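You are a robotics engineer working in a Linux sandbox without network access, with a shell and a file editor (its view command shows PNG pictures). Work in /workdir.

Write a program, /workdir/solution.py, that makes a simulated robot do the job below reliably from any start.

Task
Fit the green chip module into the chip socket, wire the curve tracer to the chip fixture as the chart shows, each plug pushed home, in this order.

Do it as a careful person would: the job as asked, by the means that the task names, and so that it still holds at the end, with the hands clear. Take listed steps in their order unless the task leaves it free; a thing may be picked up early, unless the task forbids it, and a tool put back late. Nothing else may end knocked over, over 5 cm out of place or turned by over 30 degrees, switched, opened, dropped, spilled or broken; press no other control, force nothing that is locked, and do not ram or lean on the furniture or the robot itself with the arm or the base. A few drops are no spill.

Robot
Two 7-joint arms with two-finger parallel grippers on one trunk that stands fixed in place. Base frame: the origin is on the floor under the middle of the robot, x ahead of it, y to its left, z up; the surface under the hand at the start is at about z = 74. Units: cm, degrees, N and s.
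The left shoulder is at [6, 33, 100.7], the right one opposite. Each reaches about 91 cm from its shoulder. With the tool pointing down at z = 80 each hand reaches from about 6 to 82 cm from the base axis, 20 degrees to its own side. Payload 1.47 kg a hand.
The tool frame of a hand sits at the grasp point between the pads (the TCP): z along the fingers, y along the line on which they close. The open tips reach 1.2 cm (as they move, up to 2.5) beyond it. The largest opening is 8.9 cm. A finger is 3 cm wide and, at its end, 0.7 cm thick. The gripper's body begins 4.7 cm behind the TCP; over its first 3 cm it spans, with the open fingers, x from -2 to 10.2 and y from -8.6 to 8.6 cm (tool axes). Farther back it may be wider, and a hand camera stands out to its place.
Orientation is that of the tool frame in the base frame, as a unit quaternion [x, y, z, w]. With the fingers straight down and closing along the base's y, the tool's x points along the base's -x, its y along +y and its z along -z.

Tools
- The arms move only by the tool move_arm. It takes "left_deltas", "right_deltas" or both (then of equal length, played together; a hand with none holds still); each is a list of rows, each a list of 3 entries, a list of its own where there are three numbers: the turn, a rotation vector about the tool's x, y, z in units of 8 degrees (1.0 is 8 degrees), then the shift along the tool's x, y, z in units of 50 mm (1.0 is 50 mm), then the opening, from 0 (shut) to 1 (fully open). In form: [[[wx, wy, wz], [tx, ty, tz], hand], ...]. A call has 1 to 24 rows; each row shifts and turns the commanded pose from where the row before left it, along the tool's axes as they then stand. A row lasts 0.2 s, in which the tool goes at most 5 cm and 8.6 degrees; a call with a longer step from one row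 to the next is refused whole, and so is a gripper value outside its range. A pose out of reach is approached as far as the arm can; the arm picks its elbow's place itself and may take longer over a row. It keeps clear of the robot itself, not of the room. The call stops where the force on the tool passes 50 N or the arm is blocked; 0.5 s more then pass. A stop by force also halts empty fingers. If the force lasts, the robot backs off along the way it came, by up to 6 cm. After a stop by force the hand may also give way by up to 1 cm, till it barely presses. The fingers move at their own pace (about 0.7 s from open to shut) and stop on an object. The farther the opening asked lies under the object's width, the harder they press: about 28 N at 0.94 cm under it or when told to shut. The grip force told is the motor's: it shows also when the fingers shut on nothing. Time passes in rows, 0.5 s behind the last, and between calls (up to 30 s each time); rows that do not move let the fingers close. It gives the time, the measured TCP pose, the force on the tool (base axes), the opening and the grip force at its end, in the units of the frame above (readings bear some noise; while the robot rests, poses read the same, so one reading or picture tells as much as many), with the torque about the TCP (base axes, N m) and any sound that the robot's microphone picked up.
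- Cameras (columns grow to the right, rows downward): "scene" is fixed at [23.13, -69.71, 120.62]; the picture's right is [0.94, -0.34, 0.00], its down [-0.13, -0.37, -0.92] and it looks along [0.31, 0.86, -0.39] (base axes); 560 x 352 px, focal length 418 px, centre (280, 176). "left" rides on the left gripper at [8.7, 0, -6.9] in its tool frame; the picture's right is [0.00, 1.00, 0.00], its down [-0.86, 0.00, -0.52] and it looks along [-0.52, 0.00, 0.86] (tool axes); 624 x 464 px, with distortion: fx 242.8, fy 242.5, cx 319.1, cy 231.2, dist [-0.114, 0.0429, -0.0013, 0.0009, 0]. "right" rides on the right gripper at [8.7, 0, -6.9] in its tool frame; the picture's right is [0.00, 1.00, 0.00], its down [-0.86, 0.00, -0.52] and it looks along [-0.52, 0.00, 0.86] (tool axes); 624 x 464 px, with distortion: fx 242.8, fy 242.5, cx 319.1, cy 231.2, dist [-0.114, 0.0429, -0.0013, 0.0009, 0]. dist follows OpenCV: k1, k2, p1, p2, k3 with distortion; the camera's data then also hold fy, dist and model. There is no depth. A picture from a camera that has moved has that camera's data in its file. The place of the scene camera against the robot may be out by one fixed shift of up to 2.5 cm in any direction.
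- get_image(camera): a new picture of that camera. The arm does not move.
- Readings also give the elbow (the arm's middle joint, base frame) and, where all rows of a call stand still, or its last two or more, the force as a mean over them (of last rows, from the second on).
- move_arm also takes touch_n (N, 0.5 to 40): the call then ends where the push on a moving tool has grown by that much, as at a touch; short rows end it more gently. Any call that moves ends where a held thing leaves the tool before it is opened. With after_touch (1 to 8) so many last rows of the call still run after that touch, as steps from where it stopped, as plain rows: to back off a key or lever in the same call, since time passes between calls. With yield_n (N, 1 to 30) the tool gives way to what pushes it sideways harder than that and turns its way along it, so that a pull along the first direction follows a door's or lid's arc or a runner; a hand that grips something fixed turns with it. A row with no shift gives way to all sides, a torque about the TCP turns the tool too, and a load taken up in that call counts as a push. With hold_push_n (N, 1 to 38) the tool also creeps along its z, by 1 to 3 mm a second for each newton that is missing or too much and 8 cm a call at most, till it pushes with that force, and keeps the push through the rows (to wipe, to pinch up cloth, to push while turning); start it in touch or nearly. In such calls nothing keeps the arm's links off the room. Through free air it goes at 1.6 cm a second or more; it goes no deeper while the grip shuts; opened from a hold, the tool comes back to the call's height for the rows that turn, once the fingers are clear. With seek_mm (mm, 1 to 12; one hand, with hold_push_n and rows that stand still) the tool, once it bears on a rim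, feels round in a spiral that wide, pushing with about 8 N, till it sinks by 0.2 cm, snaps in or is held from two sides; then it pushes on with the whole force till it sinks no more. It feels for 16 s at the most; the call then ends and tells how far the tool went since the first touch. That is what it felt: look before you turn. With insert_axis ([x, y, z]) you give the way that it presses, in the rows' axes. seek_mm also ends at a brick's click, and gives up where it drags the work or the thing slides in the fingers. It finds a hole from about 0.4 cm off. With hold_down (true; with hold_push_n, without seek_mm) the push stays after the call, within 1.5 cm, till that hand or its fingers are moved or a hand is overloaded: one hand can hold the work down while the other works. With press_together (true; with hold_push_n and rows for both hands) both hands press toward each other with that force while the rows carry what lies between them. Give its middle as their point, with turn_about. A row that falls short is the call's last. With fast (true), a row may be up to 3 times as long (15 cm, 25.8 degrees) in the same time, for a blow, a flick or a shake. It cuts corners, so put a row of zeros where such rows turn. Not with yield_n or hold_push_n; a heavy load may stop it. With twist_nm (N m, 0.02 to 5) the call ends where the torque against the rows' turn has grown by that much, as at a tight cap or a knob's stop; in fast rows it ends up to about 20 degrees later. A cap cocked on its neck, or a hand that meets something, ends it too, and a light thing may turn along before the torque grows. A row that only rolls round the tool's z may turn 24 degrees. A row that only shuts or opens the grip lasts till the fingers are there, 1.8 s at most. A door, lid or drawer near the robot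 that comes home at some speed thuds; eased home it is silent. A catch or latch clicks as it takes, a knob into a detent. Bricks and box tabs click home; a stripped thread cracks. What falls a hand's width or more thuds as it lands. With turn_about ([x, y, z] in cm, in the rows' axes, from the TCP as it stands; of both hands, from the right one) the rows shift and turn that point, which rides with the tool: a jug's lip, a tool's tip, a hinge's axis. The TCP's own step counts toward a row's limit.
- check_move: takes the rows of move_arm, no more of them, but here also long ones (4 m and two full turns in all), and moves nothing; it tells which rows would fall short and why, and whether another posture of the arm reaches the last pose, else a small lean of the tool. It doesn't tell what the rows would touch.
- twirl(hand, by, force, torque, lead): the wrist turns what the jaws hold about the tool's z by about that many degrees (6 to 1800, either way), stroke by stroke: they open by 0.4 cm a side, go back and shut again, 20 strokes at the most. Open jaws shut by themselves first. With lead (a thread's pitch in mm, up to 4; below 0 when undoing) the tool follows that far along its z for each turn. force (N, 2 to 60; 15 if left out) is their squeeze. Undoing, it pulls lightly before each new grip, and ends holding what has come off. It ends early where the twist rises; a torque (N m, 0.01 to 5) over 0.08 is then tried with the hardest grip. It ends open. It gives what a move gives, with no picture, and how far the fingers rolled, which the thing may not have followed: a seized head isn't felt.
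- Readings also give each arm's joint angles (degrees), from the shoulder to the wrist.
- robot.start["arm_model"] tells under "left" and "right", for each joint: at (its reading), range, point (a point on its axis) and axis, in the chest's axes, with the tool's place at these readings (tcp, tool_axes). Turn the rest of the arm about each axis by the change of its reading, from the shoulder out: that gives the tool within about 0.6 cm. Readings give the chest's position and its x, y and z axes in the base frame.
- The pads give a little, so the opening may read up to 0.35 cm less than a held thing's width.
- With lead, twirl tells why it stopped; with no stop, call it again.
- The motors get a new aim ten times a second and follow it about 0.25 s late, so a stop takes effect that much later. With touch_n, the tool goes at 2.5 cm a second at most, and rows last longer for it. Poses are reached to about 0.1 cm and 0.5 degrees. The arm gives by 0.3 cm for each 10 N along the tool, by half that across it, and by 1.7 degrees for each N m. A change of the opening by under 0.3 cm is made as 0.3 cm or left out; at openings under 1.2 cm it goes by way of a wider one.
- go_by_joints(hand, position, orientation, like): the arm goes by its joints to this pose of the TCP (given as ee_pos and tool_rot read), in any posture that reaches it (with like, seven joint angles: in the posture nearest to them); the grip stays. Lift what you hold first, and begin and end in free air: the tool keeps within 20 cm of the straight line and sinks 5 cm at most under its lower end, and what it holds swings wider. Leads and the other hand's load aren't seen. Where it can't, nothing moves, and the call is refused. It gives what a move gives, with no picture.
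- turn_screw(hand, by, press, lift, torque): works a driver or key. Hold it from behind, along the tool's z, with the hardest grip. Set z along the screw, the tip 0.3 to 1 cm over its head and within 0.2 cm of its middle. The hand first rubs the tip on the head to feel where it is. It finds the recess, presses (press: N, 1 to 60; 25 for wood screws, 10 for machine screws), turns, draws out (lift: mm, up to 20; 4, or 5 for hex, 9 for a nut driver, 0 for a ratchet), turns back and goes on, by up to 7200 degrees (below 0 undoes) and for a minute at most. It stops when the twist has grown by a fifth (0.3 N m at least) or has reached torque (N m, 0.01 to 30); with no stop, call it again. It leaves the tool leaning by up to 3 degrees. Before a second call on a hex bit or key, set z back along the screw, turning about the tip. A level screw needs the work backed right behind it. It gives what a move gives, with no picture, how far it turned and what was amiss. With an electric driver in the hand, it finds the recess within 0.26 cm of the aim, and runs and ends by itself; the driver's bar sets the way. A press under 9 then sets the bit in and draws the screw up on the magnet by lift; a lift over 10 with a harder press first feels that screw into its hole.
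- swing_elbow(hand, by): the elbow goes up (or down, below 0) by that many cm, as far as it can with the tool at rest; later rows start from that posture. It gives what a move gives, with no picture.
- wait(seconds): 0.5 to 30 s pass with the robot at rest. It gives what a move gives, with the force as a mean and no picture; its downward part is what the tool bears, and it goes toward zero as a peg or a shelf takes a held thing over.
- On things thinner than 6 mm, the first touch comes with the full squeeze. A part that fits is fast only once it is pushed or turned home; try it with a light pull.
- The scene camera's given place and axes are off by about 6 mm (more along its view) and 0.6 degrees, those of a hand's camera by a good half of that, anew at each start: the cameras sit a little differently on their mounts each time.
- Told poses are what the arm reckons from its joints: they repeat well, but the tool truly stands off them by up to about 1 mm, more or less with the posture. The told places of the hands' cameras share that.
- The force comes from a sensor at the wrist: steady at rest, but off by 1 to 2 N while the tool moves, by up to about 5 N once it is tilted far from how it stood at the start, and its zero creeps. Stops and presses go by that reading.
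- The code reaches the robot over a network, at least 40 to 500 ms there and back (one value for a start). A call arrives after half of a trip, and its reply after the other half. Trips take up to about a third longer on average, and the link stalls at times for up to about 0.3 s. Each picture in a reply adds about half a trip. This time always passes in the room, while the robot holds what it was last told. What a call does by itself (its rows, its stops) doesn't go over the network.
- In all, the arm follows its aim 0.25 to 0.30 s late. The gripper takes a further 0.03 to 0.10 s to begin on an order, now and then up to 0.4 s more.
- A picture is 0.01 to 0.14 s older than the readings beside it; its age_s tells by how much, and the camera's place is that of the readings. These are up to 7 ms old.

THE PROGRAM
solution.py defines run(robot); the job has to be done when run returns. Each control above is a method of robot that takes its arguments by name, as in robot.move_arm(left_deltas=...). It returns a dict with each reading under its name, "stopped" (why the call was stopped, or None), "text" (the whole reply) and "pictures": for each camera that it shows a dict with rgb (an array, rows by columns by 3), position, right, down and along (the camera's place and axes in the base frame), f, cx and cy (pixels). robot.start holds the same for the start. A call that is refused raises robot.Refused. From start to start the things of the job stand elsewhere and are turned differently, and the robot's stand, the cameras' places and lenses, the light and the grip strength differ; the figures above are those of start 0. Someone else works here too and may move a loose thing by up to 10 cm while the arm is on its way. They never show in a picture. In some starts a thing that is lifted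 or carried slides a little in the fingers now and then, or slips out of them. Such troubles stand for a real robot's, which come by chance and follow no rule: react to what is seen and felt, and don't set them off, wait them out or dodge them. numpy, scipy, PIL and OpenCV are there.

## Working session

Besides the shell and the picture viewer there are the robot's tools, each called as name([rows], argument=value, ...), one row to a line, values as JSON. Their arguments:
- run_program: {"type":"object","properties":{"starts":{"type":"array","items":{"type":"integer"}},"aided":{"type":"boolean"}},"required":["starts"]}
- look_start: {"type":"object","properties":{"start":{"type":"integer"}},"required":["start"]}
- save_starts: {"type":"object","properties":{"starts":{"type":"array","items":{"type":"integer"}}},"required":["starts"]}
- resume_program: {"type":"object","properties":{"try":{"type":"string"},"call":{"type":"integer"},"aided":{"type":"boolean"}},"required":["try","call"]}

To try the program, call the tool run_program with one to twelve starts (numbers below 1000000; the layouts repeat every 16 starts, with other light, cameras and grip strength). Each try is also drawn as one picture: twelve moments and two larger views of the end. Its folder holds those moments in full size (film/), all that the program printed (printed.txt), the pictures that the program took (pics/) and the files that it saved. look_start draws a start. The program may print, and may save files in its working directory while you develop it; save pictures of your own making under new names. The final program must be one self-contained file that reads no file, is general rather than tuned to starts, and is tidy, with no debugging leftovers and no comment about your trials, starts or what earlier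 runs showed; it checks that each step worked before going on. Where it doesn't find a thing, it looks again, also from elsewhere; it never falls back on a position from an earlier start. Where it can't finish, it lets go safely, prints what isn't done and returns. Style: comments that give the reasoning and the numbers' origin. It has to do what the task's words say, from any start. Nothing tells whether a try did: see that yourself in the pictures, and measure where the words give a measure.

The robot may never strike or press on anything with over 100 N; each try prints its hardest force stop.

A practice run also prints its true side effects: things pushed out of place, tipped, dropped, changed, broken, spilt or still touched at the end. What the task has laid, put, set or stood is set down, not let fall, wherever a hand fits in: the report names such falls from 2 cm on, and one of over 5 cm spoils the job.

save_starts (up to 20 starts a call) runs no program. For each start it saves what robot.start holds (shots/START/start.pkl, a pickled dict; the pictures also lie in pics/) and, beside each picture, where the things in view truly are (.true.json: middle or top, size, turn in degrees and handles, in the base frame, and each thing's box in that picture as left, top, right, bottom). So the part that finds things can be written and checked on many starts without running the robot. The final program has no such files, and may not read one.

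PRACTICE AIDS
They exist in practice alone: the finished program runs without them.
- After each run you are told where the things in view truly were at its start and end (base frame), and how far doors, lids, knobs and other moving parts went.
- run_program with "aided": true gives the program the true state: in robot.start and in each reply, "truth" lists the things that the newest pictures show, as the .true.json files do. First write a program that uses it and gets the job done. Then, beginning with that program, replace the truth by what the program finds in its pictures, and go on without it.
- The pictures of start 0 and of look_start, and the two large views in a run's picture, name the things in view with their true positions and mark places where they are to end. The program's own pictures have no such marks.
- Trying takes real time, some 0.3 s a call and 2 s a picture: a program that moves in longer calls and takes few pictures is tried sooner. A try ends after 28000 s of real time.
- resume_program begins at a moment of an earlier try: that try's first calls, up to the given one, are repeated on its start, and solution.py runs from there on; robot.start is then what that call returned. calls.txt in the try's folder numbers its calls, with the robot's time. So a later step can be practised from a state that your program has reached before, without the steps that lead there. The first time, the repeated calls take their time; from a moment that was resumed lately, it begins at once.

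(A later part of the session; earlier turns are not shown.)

run_program(starts=[133,149,132,148,162,163,174,128,145,136,134,139])

```text
start 133: the program ran to its end; ended at 829 s after 490 calls; force stops 0; side effects: none; picture: runs/036_start133/film.png
truly, at the start (base frame, cm): green chip module middle [43.6, -23.3, 74.9], turned 41.0 degrees; chip socket top [56.5, 2.8, 82.2], turned -92.0 degrees; blue test lead middle [38.0, 28.1, 74.2]; blue test plug middle [43.2, 54.7, 74.6], turned -11.0 degrees; blue test plug middle [32.7, 1.6, 74.6], turned 168.0 degrees; red test lead middle [33.7, 15.1, 74.2]; red test plug middle [36.5, 42.0, 74.6], turned 174.0 degrees; red test plug middle [31.1, -11.8, 74.6], turned -5.0 degrees; green test lead middle [45.3, 8.5, 74.3]; green test plug middle [41.8, 34.9, 74.6], turned 176.0 degrees; green test plug middle [49.3, -18.1, 74.6], turned 8.0 degrees; black test lead middle [43.4, 17.3, 74.2]; black test plug middle [46.0, 44.1, 74.6], turned 170.0 degrees; black test plug middle [41.0, -9.5, 74.6], turned 31.0 degrees; yellow test lead middle [51.8, 26.1, 74.2]; yellow test plug middle [54.6, 53.0, 74.6], turned 2.0 degrees
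truly, at the end (base frame, cm): green chip module middle [56.5, 2.7, 83.1], turned 88.0 degrees; chip socket top [56.5, 2.8, 82.2], turned -92.0 degrees; blue test lead middle [40.9, 15.2, 76.0]; blue test plug middle [53.9, 29.3, 78.2], turned -88.0 degrees; blue test plug middle [51.3, -2.0, 78.2], turned -92.0 degrees; red test lead middle [40.8, 26.6, 75.7]; red test plug middle [54.0, 41.9, 78.2], turned 89.0 degrees; red test plug middle [51.7, 11.2, 78.2], turned 89.0 degrees; green test lead middle [44.5, 13.3, 75.6]; green test plug middle [53.9, 33.5, 78.2], turned 67.0 degrees; green test plug middle [51.1, -8.6, 78.2], turned -93.0 degrees; black test lead middle [40.8, 13.3, 75.8]; black test plug middle [53.9, 25.1, 78.2], turned 89.0 degrees; black test plug middle [51.4, 1.2, 78.2], turned -91.0 degrees; yellow test lead middle [42.4, 21.1, 75.8]; yellow test plug middle [53.9, 37.7, 78.2], turned 89.0 degrees
Chart: red to jack 2, yellow to jack 3, green to jack 8, blue to jack 6, black to jack 5
Done.

start 149: the program ran to its end; ended at 815 s after 514 calls; force stops 0; side effects: none; picture: runs/036_start149/film.png
truly, at the start (base frame, cm): green chip module middle [43.6, -23.3, 74.9], turned 41.0 degrees; chip socket top [56.5, 2.8, 82.2], turned -92.0 degrees; blue test lead middle [38.0, 28.1, 74.2]; blue test plug middle [43.2, 54.6, 74.6], turned -11.0 degrees; blue test plug middle [32.7, 1.6, 74.6], turned 168.0 degrees; red test lead middle [33.7, 15.1, 74.2]; red test plug middle [36.5, 42.0, 74.6], turned 174.0 degrees; red test plug middle [31.1, -11.8, 74.6], turned -5.0 degrees; green test lead middle [45.3, 8.5, 74.3]; green test plug middle [41.8, 34.9, 74.6], turned 176.0 degrees; green test plug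 middle [49.3, -18.1, 74.6], turned 8.0 degrees; black test lead middle [43.4, 17.3, 74.2]; black test plug middle [46.0, 44.1, 74.6], turned 170.0 degrees; black test plug middle [41.0, -9.6, 74.6], turned 31.0 degrees; yellow test lead middle [51.8, 26.1, 74.2]; yellow test plug middle [54.6, 53.0, 74.6], turned 2.0 degrees
truly, at the end (base frame, cm): green chip module middle [56.4, 2.7, 83.1], turned 88.0 degrees; blue test lead middle [40.9, 15.0, 75.8]; blue test plug middle [53.9, 29.3, 78.2], turned -89.0 degrees; blue test plug middle [51.4, -2.0, 78.2], turned -92.0 degrees; red test lead middle [40.7, 26.7, 75.7]; red test plug middle [54.0, 41.9, 78.2], turned 86.0 degrees; red test plug middle [51.7, 11.1, 78.2], turned -93.0 degrees; green test lead middle [44.5, 13.2, 75.5]; green test plug middle [54.0, 33.5, 78.2], turned 89.0 degrees; green test plug middle [51.1, -8.6, 78.2], turned 89.0 degrees; black test lead middle [40.8, 13.0, 75.7]; black test plug middle [53.9, 25.1, 78.2], turned -89.0 degrees; black test plug middle [51.4, 1.2, 78.2], turned -92.0 degrees; yellow test lead middle [42.6, 21.1, 76.0]; yellow test plug middle [54.0, 37.7, 78.2], turned -75.0 degrees; yellow test plug middle [51.7, 7.8, 78.2], turned -92.0 degrees
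Chart: red to jack 2, yellow to jack 3, green to jack 8, blue to jack 6, black to jack 5
Done.

start 132: the program ran to its end; ended at 791 s after 511 calls; force stops 0; side effects: none; picture: runs/036_start132/film.png
truly, at the start (base frame, cm): green chip module middle [72.5, -33.8, 74.9], turned 0.0 degrees; chip socket top [68.9, -11.5, 82.2], turned -90.0 degrees; blue test lead middle [42.8, 10.6, 74.2]; blue test plug middle [42.9, 37.7, 74.6], turned 0.0 degrees; blue test plug middle [42.5, -16.4, 74.6], turned 179.0 degrees; red test lead middle [49.3, -9.1, 74.3]; red test plug middle [49.1, 17.8, 74.6], turned 178.0 degrees; red test plug middle [49.0, -36.0, 74.6], turned 1.0 degrees; green test lead middle [51.2, 3.2, 74.3]; green test plug middle [50.8, 29.9, 74.6], turned 179.0 degrees; green test plug middle [49.8, -23.6, 74.6], turned -4.0 degrees; black test lead middle [55.3, -2.1, 74.2]; black test plug middle [57.2, 24.9, 74.6], turned 169.0 degrees; black test plug middle [53.4, -29.1, 74.6], turned 38.0 degrees; yellow test lead middle [59.8, 5.9, 74.2]; yellow test plug middle [58.8, 32.9, 74.6], turned 6.0 degrees
truly, at the end (base frame, cm): green chip module middle [68.9, -11.6, 83.1], turned 90.0 degrees; chip socket top [69.0, -11.5, 82.2], turned -90.0 degrees; blue test lead middle [51.7, -0.9, 76.1]; blue test plug middle [63.9, 14.3, 78.2], turned -82.0 degrees; blue test plug middle [63.9, -16.5, 78.2], turned 127.0 degrees; red test lead middle [51.9, 10.7, 75.7]; red test plug middle [63.9, 26.9, 78.2], turned -89.0 degrees; red test plug middle [63.9, -3.3, 78.2], turned -90.0 degrees; green test lead middle [55.1, -2.1, 76.7]; green test plug middle [64.0, 18.5, 78.2], turned -68.0 degrees; green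 test plug middle [64.0, -23.0, 78.2], turned -91.0 degrees; black test lead middle [51.4, -3.0, 75.7]; black test plug middle [63.9, 10.1, 78.2], turned -89.0 degrees; black test plug middle [63.9, -13.2, 78.2], turned -91.0 degrees; yellow test lead middle [52.1, 6.7, 75.4]; yellow test plug middle [63.9, 22.7, 78.2], turned -89.0 degrees
Chart: red to jack 2, yellow to jack 3, green to jack 8, blue to jack 6, black to jack 5
Done.

start 148: the program ran to its end; ended at 136 s after 84 calls; force stops 0; side effects: none; picture: runs/036_start148/film.png
truly, at the start (base frame, cm): green chip module middle [72.5, -33.8, 74.9], turned 0.0 degrees; chip socket top [68.9, -11.5, 82.2], turned -90.0 degrees; blue test lead middle [42.8, 10.6, 74.2]; blue test plug middle [42.9, 37.7, 74.6], turned 0.0 degrees; blue test plug middle [42.5, -16.4, 74.6], turned 179.0 degrees; red test lead middle [49.3, -9.1, 74.3]; red test plug middle [49.1, 17.8, 74.6], turned 178.0 degrees; red test plug middle [49.0, -36.0, 74.6], turned 1.0 degrees; green test lead middle [51.2, 3.2, 74.3]; green test plug middle [50.8, 29.9, 74.6], turned 179.0 degrees; green test plug middle [49.8, -23.6, 74.6], turned -4.0 degrees; black test lead middle [55.3, -2.1, 74.2]; black test plug middle [57.2, 24.9, 74.6], turned 169.0 degrees; black test plug middle [53.4, -29.1, 74.6], turned 38.0 degrees; yellow test lead middle [59.8, 5.9, 74.2]; yellow test plug middle [58.8, 32.9, 74.6], turned 6.0 degrees
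truly, at the end (base frame, cm): green chip module middle [71.7, -28.6, 74.9], turned 13.0 degrees; chip socket top [68.9, -11.5, 82.2], turned -90.0 degrees; blue test lead middle [42.8, 10.6, 74.2]; blue test plug middle [42.9, 37.7, 74.6], turned 0.0 degrees; blue test plug middle [42.5, -16.4, 74.6], turned 179.0 degrees; red test lead middle [49.3, -9.1, 74.3]; red test plug middle [49.1, 17.8, 74.6], turned 178.0 degrees; red test plug middle [49.0, -36.0, 74.6], turned 1.0 degrees; green test lead middle [51.2, 3.2, 74.3]; green test plug middle [50.8, 29.9, 74.6], turned 179.0 degrees; green test plug middle [49.8, -23.6, 74.6], turned -4.0 degrees; black test lead middle [55.3, -2.1, 74.2]; black test plug middle [57.2, 24.9, 74.6], turned 169.0 degrees; black test plug middle [53.4, -29.1, 74.6], turned 38.0 degrees; yellow test lead middle [59.8, 5.9, 74.2]; yellow test plug middle [58.8, 32.9, 74.6], turned 6.0 degrees
Chart: red to jack 2, yellow to jack 3, green to jack 8, blue to jack 6, black to jack 5
Stopped: the chip module would not go into its socket
Not done: the chip module into its socket; the red plug home into the curve tracer; the yellow plug home into the curve tracer; the green plug home into the curve tracer; the blue plug home into the curve tracer; the black plug home into the curve tracer; the red plug home into the chip fixture; the yellow plug home into the chip fixture; the green plug home into the chip fixture; the blue plug home into the chip fixture; the black plug home into the chip fixture

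start 162: the program ran to its end; ended at 988 s after 583 calls; force stops 0; side effects: none; picture: runs/036_start162/film.png
truly, at the start (base frame, cm): green chip module middle [44.0, -26.9, 74.9], turned 145.0 degrees; chip socket top [63.9, -2.2, 82.2], turned -90.0 degrees; blue test lead middle [46.3, 24.0, 74.2]; blue test plug middle [47.1, 51.0, 74.6], turned -5.0 degrees; blue test plug middle [43.8, -2.9, 74.6], turned 175.0 degrees; red test lead middle [39.1, 14.1, 74.2]; red test plug middle [36.0, 41.0, 74.6], turned -174.0 degrees; red test plug middle [42.4, -12.8, 74.6], turned 7.0 degrees; green test lead middle [45.1, 11.6, 74.3]; green test plug middle [45.3, 37.9, 74.6], turned -17.0 degrees; green test plug middle [45.7, -15.3, 74.6], turned 179.0 degrees; black test lead middle [51.3, 10.5, 74.2]; black test plug middle [51.8, 37.5, 74.6], turned 172.0 degrees; black test plug middle [50.7, -16.5, 74.6], turned 39.0 degrees; yellow test lead middle [58.8, 3.1, 74.2]; yellow test plug middle [56.9, 30.1, 74.6], turned 47.0 degrees
truly, at the end (base frame, cm): green chip module middle [63.9, -2.3, 83.1], turned -90.0 degrees; chip socket top [63.9, -2.2, 82.2], turned -90.0 degrees; blue test lead middle [47.1, 9.7, 76.1]; blue test plug middle [59.0, 24.3, 78.2], turned -88.0 degrees; blue test plug middle [58.9, -7.1, 78.2], turned -90.0 degrees; red test lead middle [46.8, 21.1, 75.7]; red test plug middle [58.9, 36.9, 78.2], turned 89.0 degrees; red test plug middle [58.9, 6.1, 78.2], turned 93.0 degrees; green test lead middle [50.4, 7.7, 76.7]; green test plug middle [58.9, 28.5, 78.2], turned 90.0 degrees; green test plug middle [58.9, -13.7, 78.2], turned -92.0 degrees; black test lead middle [47.6, 7.0, 75.6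]; black test plug middle [59.0, 20.1, 78.2], turned 89.0 degrees; black test plug middle [58.9, -3.9, 78.2], turned -90.0 degrees; yellow test lead middle [48.0, 15.7, 75.5]; yellow test plug middle [59.0, 32.7, 78.2], turned 40.0 degrees
Chart: red to jack 2, yellow to jack 3, green to jack 8, blue to jack 6, black to jack 5
Done.

start 163: the program ran to its end; ended at 1132 s after 655 calls; force stops 0; side effects: none; picture: runs/036_start163/film.png
truly, at the start (base frame, cm): green chip module middle [60.3, -32.2, 74.9], turned 6.0 degrees; chip socket top [62.0, -14.6, 82.3], turned -92.0 degrees; blue test lead middle [38.1, 6.7, 74.2]; blue test plug middle [37.0, 33.8, 74.6], turned 3.0 degrees; blue test plug middle [39.1, -20.3, 74.6], turned -178.0 degrees; red test lead middle [50.9, 7.2, 74.3]; red test plug middle [47.9, 33.5, 74.6], turned -5.0 degrees; red test plug middle [53.0, -19.2, 74.6], turned 179.0 degrees; green test lead middle [49.8, -10.1, 74.3]; green test plug middle [45.5, 15.8, 74.6], turned -7.0 degrees; green test plug middle [54.3, -36.5, 74.6], turned -170.0 degrees; black test lead middle [50.3, -1.8, 74.2]; black test plug middle [51.7, 25.1, 74.6], turned -174.0 degrees; black test plug middle [48.5, -28.8, 74.6], turned 4.0 degrees; yellow test lead middle [60.0, -14.0, 74.2]; yellow test plug middle [56.5, 12.9, 74.6], turned 52.0 degrees
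truly, at the end (base frame, cm): green chip module middle [62.1, -14.6, 83.1], turned 89.0 degrees; chip socket top [62.1, -14.6, 82.2], turned -91.0 degrees; blue test lead middle [45.8, -3.0, 76.0]; blue test plug middle [59.0, 9.3, 78.2], turned -89.0 degrees; blue test plug middle [57.0, -19.5, 78.2], turned -92.0 degrees; red test lead middle [46.2, 7.2, 75.6]; red test plug middle [58.9, 21.9, 78.2], turned 80.0 degrees; red test plug middle [57.2, -6.3, 78.2], turned 90.0 degrees; green test lead middle [48.2, -6.0, 76.1]; green test plug middle [59.0, 13.5, 78.2], turned -89.0 degrees; green test plug middle [56.9, -26.1, 78.2], turned -92.0 degrees; black test lead middle [47.0, -3.3, 75.7]; black test plug middle [59.0, 5.1, 78.2], turned 90.0 degrees; black test plug middle [57.1, -16.2, 78.2], turned -92.0 degrees; yellow test lead middle [45.7, 2.6, 75.9]; yellow test plug middle [59.0, 17.7, 78.2], turned -89.0 degrees
Chart: red to jack 2, yellow to jack 3, green to jack 8, blue to jack 6, black to jack 5
Done.

start 174: the program ran to its end; ended at 940 s after 587 calls; force stops 0; side effects: none; picture: runs/036_start174/film.png
truly, at the start (base frame, cm): green chip module middle [36.3, -11.9, 74.9], turned -76.0 degrees; chip socket top [61.9, 4.3, 82.3], turned -89.0 degrees; blue test lead middle [42.0, 31.1, 74.3]; blue test plug middle [46.8, 57.6, 74.6], turned -9.0 degrees; blue test plug middle [37.4, 4.5, 74.6], turned 169.0 degrees; red test lead middle [42.0, 11.1, 74.2]; red test plug middle [40.6, 38.0, 74.6], turned 12.0 degrees; red test plug middle [41.1, -15.9, 74.6], turned 178.0 degrees; green test lead middle [51.5, 8.1, 74.2]; green test plug middle [47.9, 34.9, 74.6], turned -174.0 degrees; green test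 plug middle [55.1, -18.7, 74.6], turned 10.0 degrees; black test lead middle [47.4, 21.3, 74.2]; black test plug middle [46.8, 48.4, 74.6], turned 171.0 degrees; black test plug middle [47.9, -5.7, 74.6], turned 55.0 degrees; yellow test lead middle [61.6, 11.2, 74.2]; yellow test plug middle [57.1, 37.9, 74.6], turned 10.0 degrees
truly, at the end (base frame, cm): green chip module middle [62.0, 4.2, 83.1], turned 92.0 degrees; chip socket top [62.0, 4.2, 82.2], turned -89.0 degrees; blue test lead middle [46.0, 15.8, 76.2]; blue test plug middle [59.0, 29.4, 78.2], turned -90.0 degrees; blue test plug middle [57.0, -0.8, 78.2], turned -89.0 degrees; red test lead middle [45.6, 27.1, 75.7]; red test plug middle [59.1, 42.0, 78.2], turned 60.0 degrees; red test plug middle [56.7, 12.4, 78.2], turned -90.0 degrees; green test lead middle [49.7, 13.9, 75.6]; green test plug middle [59.1, 33.6, 78.2], turned 86.0 degrees; green test plug middle [57.2, -7.4, 78.2], turned -90.0 degrees; black test lead middle [45.9, 15.5, 75.7]; black test plug middle [59.0, 25.2, 78.2], turned 87.0 degrees; black test plug middle [57.0, 2.5, 78.2], turned -89.0 degrees; yellow test lead middle [47.3, 21.2, 75.6]; yellow test plug middle [59.1, 37.8, 78.2], turned 89.0 degrees
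Chart: red to jack 2, yellow to jack 3, green to jack 8, blue to jack 6, black to jack 5
Done.

start 128: the program ran to its end; ended at 883 s after 487 calls; force stops 0; side effects: none; picture: runs/036_start128/film.png
truly, at the start (base frame, cm): green chip module middle [64.9, -23.2, 74.9], turned -63.0 degrees; chip socket top [62.2, -0.3, 82.2], turned -86.0 degrees; blue test lead middle [36.0, 7.6, 74.2]; blue test plug middle [36.1, 34.6, 74.6], turned 0.0 degrees; blue test plug middle [35.8, -19.5, 74.6], turned 179.0 degrees; red test lead middle [41.4, 22.1, 74.2]; red test plug middle [39.4, 49.1, 74.6], turned -176.0 degrees; red test plug middle [43.6, -4.8, 74.6], turned 5.0 degrees; green test lead middle [56.0, 22.0, 74.2]; green test plug middle [57.9, 48.4, 74.6], turned 178.0 degrees; green test plug middle [53.4, -4.0, 74.6], turned 14.0 degrees; black test lead middle [51.6, 10.0, 74.2]; black test plug middle [51.8, 37.0, 74.6], turned 168.0 degrees; black test plug middle [51.7, -17.1, 74.6], turned 19.0 degrees; yellow test lead middle [55.4, 15.0, 74.3]; yellow test plug middle [55.2, 42.1, 74.6], turned 177.0 degrees
truly, at the end (base frame, cm): green chip module middle [62.2, -0.3, 83.1], turned 94.0 degrees; chip socket top [62.2, -0.3, 82.2], turned -86.0 degrees; blue test lead middle [45.9, 9.3, 75.9]; blue test plug middle [59.0, 24.3, 78.2], turned -89.0 degrees; blue test plug middle [57.5, -5.6, 78.2], turned -87.0 degrees; red test lead middle [45.6, 22.3, 75.6]; red test plug middle [58.9, 36.9, 78.2], turned 89.0 degrees; red test plug middle [56.7, 7.6, 78.2], turned -90.0 degrees; green test lead middle [50.0, 8.6, 75.5]; green test plug middle [58.9, 28.5, 78.2], turned 85.0 degrees; green test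 plug middle [58.1, -12.2, 78.2], turned -87.0 degrees; black test lead middle [46.2, 6.3, 75.6]; black test plug middle [58.9, 20.1, 78.2], turned -89.0 degrees; black test plug middle [57.4, -2.3, 78.2], turned -85.0 degrees; yellow test lead middle [47.6, 15.7, 75.7]; yellow test plug middle [58.9, 32.7, 78.2], turned -80.0 degrees
Chart: red to jack 2, yellow to jack 3, green to jack 8, blue to jack 6, black to jack 5
Done.

start 145: the program ran to its end; ended at 762 s after 454 calls; force stops 0; side effects: none; picture: runs/036_start145/film.png
truly, at the start (base frame, cm): green chip module middle [45.3, -36.5, 74.9], turned 54.0 degrees; chip socket top [57.3, -10.0, 82.2], turned -92.0 degrees; blue test lead middle [37.7, 13.0, 74.3]; blue test plug middle [35.1, 39.8, 74.6], turned 11.0 degrees; blue test plug middle [39.9, -14.0, 74.6], turned -165.0 degrees; red test lead middle [33.0, 4.5, 74.2]; red test plug middle [34.8, 31.5, 74.6], turned 179.0 degrees; red test plug middle [30.7, -22.4, 74.6], turned -4.0 degrees; green test lead middle [40.0, -2.7, 74.2]; green test plug middle [41.8, 24.3, 74.6], turned 175.0 degrees; green test plug middle [38.3, -29.7, 74.6], turned -2.0 degrees; black test lead middle [48.9, -8.1, 74.2]; black test plug middle [45.7, 18.8, 74.6], turned 165.0 degrees; black test plug middle [52.4, -34.9, 74.6], turned 147.0 degrees; yellow test lead middle [49.1, 12.9, 74.2]; yellow test plug middle [47.7, 39.9, 74.6], turned 5.0 degrees
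truly, at the end (base frame, cm): green chip module middle [59.2, -10.0, 83.1], turned 88.0 degrees; chip socket top [59.3, -10.0, 82.2], turned -92.0 degrees; blue test lead middle [41.7, 1.0, 76.0]; blue test plug middle [53.9, 14.3, 78.2], turned -87.0 degrees; blue test plug middle [54.1, -14.8, 78.2], turned -92.0 degrees; red test lead middle [41.6, 12.4, 75.9]; red test plug middle [54.0, 26.9, 78.2], turned 61.0 degrees; red test plug middle [54.4, -1.7, 78.2], turned -92.0 degrees; green test lead middle [44.1, -1.4, 76.4]; green test plug middle [53.9, 18.5, 78.2], turned -89.0 degrees; green test plug middle [54.0, -21.4, 78.2], turned -93.0 degrees; black test lead middle [41.0, -2.9, 75.8]; black test plug middle [53.9, 10.1, 78.2], turned -89.0 degrees; black test plug middle [54.2, -11.6, 78.2], turned -92.0 degrees; yellow test lead middle [41.9, 8.3, 75.8]; yellow test plug middle [54.0, 22.7, 78.2], turned -89.0 degrees
Chart: red to jack 2, yellow to jack 3, green to jack 8, blue to jack 6, black to jack 5
Done.

start 136: the program ran to its end; ended at 807 s after 517 calls; force stops 0; side effects: none; picture: runs/036_start136/film.png
truly, at the start (base frame, cm): green chip module middle [46.5, -37.1, 74.9], turned -67.0 degrees; chip socket top [67.0, -11.2, 82.2], turned -93.0 degrees; blue test lead middle [51.9, 13.2, 74.3]; blue test plug middle [55.2, 40.0, 74.6], turned -5.0 degrees; blue test plug middle [47.1, -13.4, 74.6], turned 171.0 degrees; red test lead middle [45.1, 14.1, 74.2]; red test plug middle [44.5, 41.1, 74.6], turned -179.0 degrees; red test plug middle [45.8, -12.9, 74.6], turned 0.0 degrees; green test lead middle [48.7, 3.6, 74.2]; green test plug middle [46.4, 30.6, 74.6], turned -177.0 degrees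; green test plug middle [50.9, -23.3, 74.6], turned 8.0 degrees; black test lead middle [54.0, -5.4, 74.2]; black test plug middle [53.9, 21.6, 74.6], turned 170.0 degrees; black test plug middle [54.2, -32.5, 74.6], turned 53.0 degrees; yellow test lead middle [59.2, -0.5, 74.2]; yellow test plug middle [58.8, 26.5, 74.6], turned 5.0 degrees
truly, at the end (base frame, cm): green chip module middle [66.9, -11.2, 83.1], turned 87.0 degrees; chip socket top [67.0, -11.2, 82.2], turned -93.0 degrees; blue test lead middle [51.6, 2.1, 76.1]; blue test plug middle [63.9, 14.3, 78.2], turned 88.0 degrees; blue test plug middle [61.8, -15.9, 78.2], turned -93.0 degrees; red test lead middle [50.8, 13.6, 75.8]; red test plug middle [64.0, 26.9, 78.2], turned 89.0 degrees; red test plug middle [62.3, -2.7, 78.2], turned 88.0 degrees; green test lead middle [53.6, -1.6, 76.6]; green test plug middle [64.1, 18.5, 78.2], turned -87.0 degrees; green test plug middle [61.5, -22.5, 78.2], turned 97.0 degrees; black test lead middle [49.8, -2.1, 75.8]; black test plug middle [64.0, 10.1, 78.2], turned 87.0 degrees; black test plug middle [61.9, -12.6, 78.2], turned 79.0 degrees; yellow test lead middle [51.1, 7.0, 75.5]; yellow test plug middle [64.0, 22.7, 78.2], turned -87.0 degrees
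Chart: red to jack 2, yellow to jack 3, green to jack 8, blue to jack 6, black to jack 5
Done.

start 134: the program ran to its end; ended at 905 s after 505 calls; force stops 0; side effects: none; picture: runs/036_start134/film.png
truly, at the start (base frame, cm): green chip module middle [59.2, -18.3, 74.9], turned 72.0 degrees; chip socket top [62.3, -0.6, 82.2], turned -94.0 degrees; blue test lead middle [36.4, 2.2, 74.2]; blue test plug middle [36.5, 29.2, 74.6], turned 0.0 degrees; blue test plug middle [36.2, -24.9, 74.6], turned 179.0 degrees; red test lead middle [39.9, 10.2, 74.3]; red test plug middle [42.9, 37.0, 74.6], turned -25.0 degrees; red test plug middle [38.4, -16.8, 74.6], turned 177.0 degrees; green test lead middle [43.0, 20.3, 74.2]; green test plug middle [39.9, 47.2, 74.6], turned -177.0 degrees; green test plug middle [46.2, -6.5, 74.6], turned 12.0 degrees; black test lead middle [51.9, 4.9, 74.2]; black test plug middle [52.6, 31.8, 74.6], turned 129.0 degrees; black test plug middle [51.4, -22.1, 74.6], turned 177.0 degrees; yellow test lead middle [49.2, 11.7, 74.3]; yellow test plug middle [49.2, 38.3, 74.6], turned 4.0 degrees
truly, at the end (base frame, cm): green chip module middle [62.4, -0.6, 83.1], turned 86.0 degrees; chip socket top [62.3, -0.6, 82.2], turned -94.0 degrees; blue test lead middle [45.5, 10.4, 76.0]; blue test plug middle [58.9, 24.3, 78.2], turned -89.0 degrees; blue test plug middle [57.0, -5.2, 78.2], turned -94.0 degrees; red test lead middle [46.0, 22.4, 75.8]; red test plug middle [59.0, 36.9, 78.2], turned 89.0 degrees; red test plug middle [57.9, 7.9, 78.2], turned -96.0 degrees; green test lead middle [48.3, 8.9, 76.4]; green test plug middle [58.9, 28.5, 78.2], turned 89.0 degrees; green test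 plug middle [56.6, -11.8, 78.2], turned -97.0 degrees; black test lead middle [45.5, 7.0, 75.7]; black test plug middle [58.9, 20.1, 78.2], turned 89.0 degrees; black test plug middle [57.2, -1.9, 78.2], turned 87.0 degrees; yellow test lead middle [46.0, 17.4, 75.6]; yellow test plug middle [58.9, 32.7, 78.2], turned 67.0 degrees
Chart: red to jack 2, yellow to jack 3, green to jack 8, blue to jack 6, black to jack 5
Done.

start 139: the program ran to its end; ended at 900 s after 484 calls; force stops 0; side effects: none; picture: runs/036_start139/film.png
truly, at the start (base frame, cm): green chip module middle [55.9, -37.5, 74.9], turned -163.0 degrees; chip socket top [67.7, -11.0, 82.2], turned -87.0 degrees; blue test lead middle [43.5, -1.1, 74.2]; blue test plug middle [43.8, 25.9, 74.6], turned 0.0 degrees; blue test plug middle [43.1, -28.2, 74.6], turned 179.0 degrees; red test lead middle [48.0, 7.7, 74.2]; red test plug middle [47.6, 34.7, 74.6], turned -180.0 degrees; red test plug middle [48.5, -19.4, 74.6], turned 2.0 degrees; green test lead middle [51.3, 14.4, 74.2]; green test plug middle [50.6, 41.4, 74.6], turned -180.0 degrees; green test plug middle [52.1, -12.7, 74.6], turned 4.0 degrees; black test lead middle [55.1, -1.7, 74.2]; black test plug middle [54.6, 25.3, 74.6], turned 175.0 degrees; black test plug middle [55.7, -28.7, 74.6], turned 41.0 degrees; yellow test lead middle [62.6, 14.8, 74.2]; yellow test plug middle [65.2, 41.7, 74.6], turned -1.0 degrees
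truly, at the end (base frame, cm): green chip module middle [67.7, -11.0, 83.1], turned -86.0 degrees; chip socket top [67.7, -11.0, 82.2], turned -87.0 degrees; blue test lead middle [51.3, -0.7, 76.0]; blue test plug middle [64.0, 14.3, 78.2], turned -89.0 degrees; blue test plug middle [63.0, -16.2, 78.2], turned -88.0 degrees; red test lead middle [51.3, 10.7, 75.5]; red test plug middle [63.9, 26.9, 78.2], turned -67.0 degrees; red test plug middle [62.3, -3.0, 78.2], turned -88.0 degrees; green test lead middle [54.8, -1.8, 76.8]; green test plug middle [64.0, 18.5, 78.2], turned -84.0 degrees; green test plug middle [63.4, -22.8, 78.2], turned -88.0 degrees; black test lead middle [50.6, -2.8, 75.7]; black test plug middle [63.9, 10.1, 78.2], turned -87.0 degrees; black test plug middle [62.8, -12.9, 78.2], turned -88.0 degrees; yellow test lead middle [53.1, 9.2, 75.5]; yellow test plug middle [64.0, 22.7, 78.2], turned -91.0 degrees
Chart: red to jack 2, yellow to jack 3, green to jack 8, blue to jack 6, black to jack 5
Done.
```

```bash
cd /workdir; ls; ./lg 036 148 | head -150
```

```text
__pycache__
build.sh
dev
lg
mkres
mont.py
pics
pv
runs
shots
sm
solution.py
src
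start0
v
1 [2/2] R grip/get_bearings 1  [41.99, -19.52, 106.43] F [-0.1, 0.0, 0.0] w 0.0 j [81, -30, -47, -139]  
2 [4/6] R unwind/get_bearings 0  [35.96, -14.02, 95.99] F [-0.5, 0.0, -0.2] w 0.0 j [73, -45, -27, -95]  
3 [5/9] L grip/get_bearings 1  [46.1, 18.21, 105.1] F [0.1, -0.1, 0.1] w 0.0 j [69, -14, -43, -151]  
4 [8/12] L unwind/get_bearings 0  [36.01, 25.96, 96.03] F [0.3, 0.4, 0.4] w 0.0 j [54, -73, -34, -119]  
5 PIC 1 left locate/get_bearings
6 [11/29] L travel/locate/get_bearings 6  [56.86, 18.39, 87.86] F [-0.1, 1.0, 0.8] w 0.0 j [127, -18, -111, -97]  
7 PIC 2 left locate/get_bearings
8 [14/36] L travel/locate/get_bearings 5  [57.83, 23.31, 86.95] F [0.6, 0.0, -0.4] w 0.0 j [131, -40, -109, -141]  
9 PIC 3 left locate/get_bearings
10 [16/41] L travel/locate/get_bearings 3  [54.5, 26.32, 99.61] F [0.9, 0.2, 0.6] w 0.0 j [111, -30, -88, -149]  
11 PIC 4 left locate/get_bearings
  # curve tracer [65.34 18.53 -0.05] mount [ 0.03 -0.06 -0.57] [-0.08  0.22  0.11] miss 0.037063209447453005
12 PIC 5 right locate/get_bearings
13 [20/50] R travel/locate/get_bearings 5  [56.65, -11.68, 88.07] F [-1.0, 0.0, -0.2] w 0.0 j [68, 13, -47, -117]  
14 PIC 6 right locate/get_bearings
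15 [22/57] R travel/locate/get_bearings 6  [57.78, -16.76, 86.93] F [-0.1, 0.0, -0.3] w 0.0 j [35, 21, -19, -169]  
16 PIC 7 right locate/get_bearings
17 [24/63] R travel/locate/get_bearings 3  [54.33, -19.68, 99.5] F [0.2, 0.2, -0.5] w 0.0 j [35, 5, -20, -166]  
18 PIC 8 right locate/get_bearings
  # chip fixture [ 65.35 -11.48   0.22] mount [-0.08  0.   -0.51] [-0.13  0.11  0.31] miss 0.02973248796030248
19 [27/72] R travel/get_bearings 7  [59.44, -19.4, 107.0] F [-1.1, 0.3, -0.2] w 0.0 j [34, -12, -18, -134]  
20 PIC 9 right get_bearings
PRINT Chart: red to jack 2, yellow to jack 3, green to jack 8, blue to jack 6, black to jack 5
21 [31/81] R travel/socket_view/fit_chip 7  [69.17, -11.56, 94.92] F [-0.6, 0.1, -0.5] w 0.0 j [26, 43, -13, -165]  
22 PIC 10 right socket_view/fit_chip
23 [33/86] R travel/lookout/search 4  [54.33, -19.52, 99.47] F [0.5, -0.1, -0.3] w 0.0 j [30, 5, -14, -166]  
24 PIC 11 right lookout/search/fetch_chip/fit_chip
25 check every row is in reach
26 [38/95] R travel/hover/fetch_chip 14  [73.0, -34.47, 89.06] F [0.3, 0.4, -0.5] w 0.0 j [15, 48, -28, -97]  
27 PIC 12 right hover/fetch_chip/fit_chip
  # chip [ 72.51 -33.92  90.  ] socket [ 3.85 -0.05  8.2 ] lean 0.0
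28 [40/100] R travel/take/fetch_chip 1  [72.44, -33.88, 86.96] F [0.1, 0.4, -0.5] w 3.82 j [17, 48, -29, -102]  
29 [44/107] R take/fetch_chip 2 {'touch_n': 6.0} [72.52, -33.92, 79.63] F [0.2, 0.4, 0.2] w 3.82 j [16, 53, -26, -103]  
30 [45/109] R take/fetch_chip 1  [72.55, -33.93, 78.93] F [0.3, 0.1, 0.3] w 3.82 j [16, 54, -26, -103]  
31 [47/114] R take/fetch_chip 5 {'touch_n': 4} [72.5, -33.93, 77.3] F [0.3, 0.2, 0.0] w 3.82 j [16, 55, -26, -103]  
  # take [ 72.51 -33.92  77.28] ((270.0), 0.0, 0) short 0.02
32 [48/116] R grip/take/fetch_chip 1  [72.51, -33.92, 77.3] F [0.1, 0.3, 0.1] w 2.59 j [16, 55, -26, -103]  
33 [51/123] R seat_chip/fetch_chip/fit_chip 17  [71.32, -25.59, 87.48] F [0.2, 0.2, -0.3] w 0.0 j [20, 44, -22, -125] STOP heard: thud | stopped in row 9 (right hand): the held thing left the tool; the commanded pose is now the me
34 [54/128] R travel/socket_view/fit_chip 9  [69.11, -11.51, 94.96] F [0.4, 0.1, 0.0] w 0.0 j [24, 42, -9, -164]  
35 PIC 13 right socket_view/fit_chip
36 [56/134] R travel/lookout/search 4  [54.37, -19.51, 99.49] F [0.1, 0.1, 0.1] w 0.0 j [27, 5, -12, -166]  
37 PIC 14 right lookout/search/fetch_chip/fit_chip
38 check every row is in reach
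39 [61/143] R travel/hover/fetch_chip 12  [72.14, -29.16, 88.95] F [0.2, 0.3, -0.1] w 0.0 j [17, 46, -22, -106]  
40 PIC 15 right hover/fetch_chip/fit_chip
  # chip None socket [ 3.87 -0.05  8.2 ] lean 0.0
41 [65/149] R travel/socket_view/fit_chip 12  [69.14, -11.36, 95.01] F [0.0, 0.2, -0.2] w 0.0 j [23, 42, -7, -164]  
42 PIC 16 right socket_view/fit_chip
43 [67/155] R travel/lookout/search 4  [54.23, -19.64, 99.35] F [0.3, 0.1, 0.1] w 0.0 j [23, 5, -8, -165]  
44 PIC 17 right lookout/search/fetch_chip/fit_chip
45 check every row is in reach
46 [72/163] R travel/hover/fetch_chip 12  [72.19, -29.13, 88.96] F [0.1, 0.0, 0.1] w 0.0 j [16, 45, -21, -105]  
47 PIC 18 right hover/fetch_chip/fit_chip
  # chip None socket [ 3.85 -0.02  8.2 ] lean 0.0
48 [76/171] R travel/socket_view/fit_chip 12  [69.18, -11.43, 95.04] F [-0.1, -0.1, -0.2] w 0.0 j [22, 42, -5, -163]  
49 PIC 19 right socket_view/fit_chip
50 [79/176] R travel/lookout/search 4  [54.28, -19.49, 99.44] F [-0.5, 0.3, -0.2] w 0.0 j [21, 5, -6, -165]  
51 PIC 20 right lookout/search/fetch_chip/fit_chip
52 check every row is in reach
53 [83/183] R travel/hover/fetch_chip 12  [72.22, -28.99, 89.04] F [0.0, 0.1, 0.5] w 0.0 j [15, 45, -18, -104]  
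54 PIC 21 right hover/fetch_chip/fit_chip
  # chip None socket [ 3.85 -0.03  8.2 ] lean 0.0
55 [87/189] R travel/socket_view/fit_chip 12  [69.19, -11.55, 94.97] F [0.0, 0.1, 0.2] w 0.0 j [21, 42, -4, -162]  
56 PIC 22 right socket_view/fit_chip
57 [90/194] R travel/lookout/search 4  [54.38, -19.55, 99.55] F [0.1, 0.4, 0.3] w 0.0 j [19, 5, -4, -165]  
58 PIC 23 right lookout/search/fetch_chip/fit_chip
59 check every row is in reach
60 [94/203] R travel/hover/fetch_chip 12  [72.1, -28.87, 88.92] F [0.2, 1.0, 0.5] w 0.0 j [14, 45, -17, -103]  
61 PIC 24 right hover/fetch_chip/fit_chip
  # chip None socket [ 3.85 -0.05  8.2 ] lean 0.0
62 [98/209] R travel/socket_view/fit_chip 12  [69.12, -11.58, 94.91] F [0.2, -0.3, -0.2] w 0.0 j [20, 42, -2, -162]  
63 PIC 25 right socket_view/fit_chip
64 [101/214] R travel/lookout/search 4  [54.32, -19.51, 99.46] F [0.0, 0.5, 0.5] w 0.0 j [17, 5, -2, -164]  
65 PIC 26 right lookout/search/fetch_chip/fit_chip
66 check every row is in reach
67 [106/223] R travel/hover/fetch_chip 12  [72.1, -29.01, 88.89] F [0.6, -0.1, 0.3] w 0.0 j [12, 44, -14, -103]  
68 PIC 27 right hover/fetch_chip/fit_chip
  # chip None socket [ 3.87 -0.05  8.2 ] lean 0.0
69 [110/230] R travel/socket_view/fit_chip 12  [69.13, -11.55, 94.96] F [0.1, -0.2, 0.0] w 0.0 j [19, 41, 0, -161]  
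70 PIC 28 right socket_view/fit_chip
71 [113/237] R travel/lookout/search 4  [54.43, -19.39, 99.5] F [0.1, 0.1, 0.1] w 0.0 j [15, 5, 1, -164]  
72 PIC 29 right lookout/search/fetch_chip/fit_chip
73 check every row is in reach
74 [118/247] R travel/hover/fetch_chip 12  [72.16, -29.04, 88.95] F [0.2, 0.4, 0.0] w 0.0 j [11, 44, -13, -102]  
75 PIC 30 right hover/fetch_chip/fit_chip
  # chip None socket [ 3.83 -0.03  8.2 ] lean 0.0
76 [122/259] R travel/socket_view/fit_chip 12  [69.14, -11.53, 95.0] F [0.2, -0.1, 0.1] w 0.0 j [16, 41, 4, -160]  
77 PIC 31 right socket_view/fit_chip
78 [126/268] R travel/lookout/search 4  [54.39, -19.45, 99.49] F [0.3, 0.3, -0.1] w 0.0 j [13, 5, 2, -164]  
79 PIC 32 right lookout/search/fetch_chip/fit_chip
80 check every row is in reach
81 [130/277] R travel/hover/fetch_chip 12  [72.19, -28.97, 89.22] F [0.8, 0.7, 0.3] w 0.0 j [10, 44, -11, -101]  
82 PIC 33 right hover/fetch_chip/fit_chip
  # chip None socket [ 3.85 -0.03  8.2 ] lean 0.0
PRINT Stopped: the chip module would not go into its socket
83 [132/281] L travel/stand_clear 1  [54.31, 26.49, 99.47] F [0.3, 0.1, -0.1] w 0.0 j [110, -30, -88, -149]  
84 [136/286] R travel/stand_clear 12  [54.34, -19.55, 99.4] F [0.1, 0.0, -0.2] w 0.0 j [12, 5, 3, -164]  
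PRINT Not done: the chip module into its socket; the red plug home into the curve tracer; the yellow plug home into the curve tracer; the green plug home into the curve tracer; the blue plug home into the curve tracer; the black p
```

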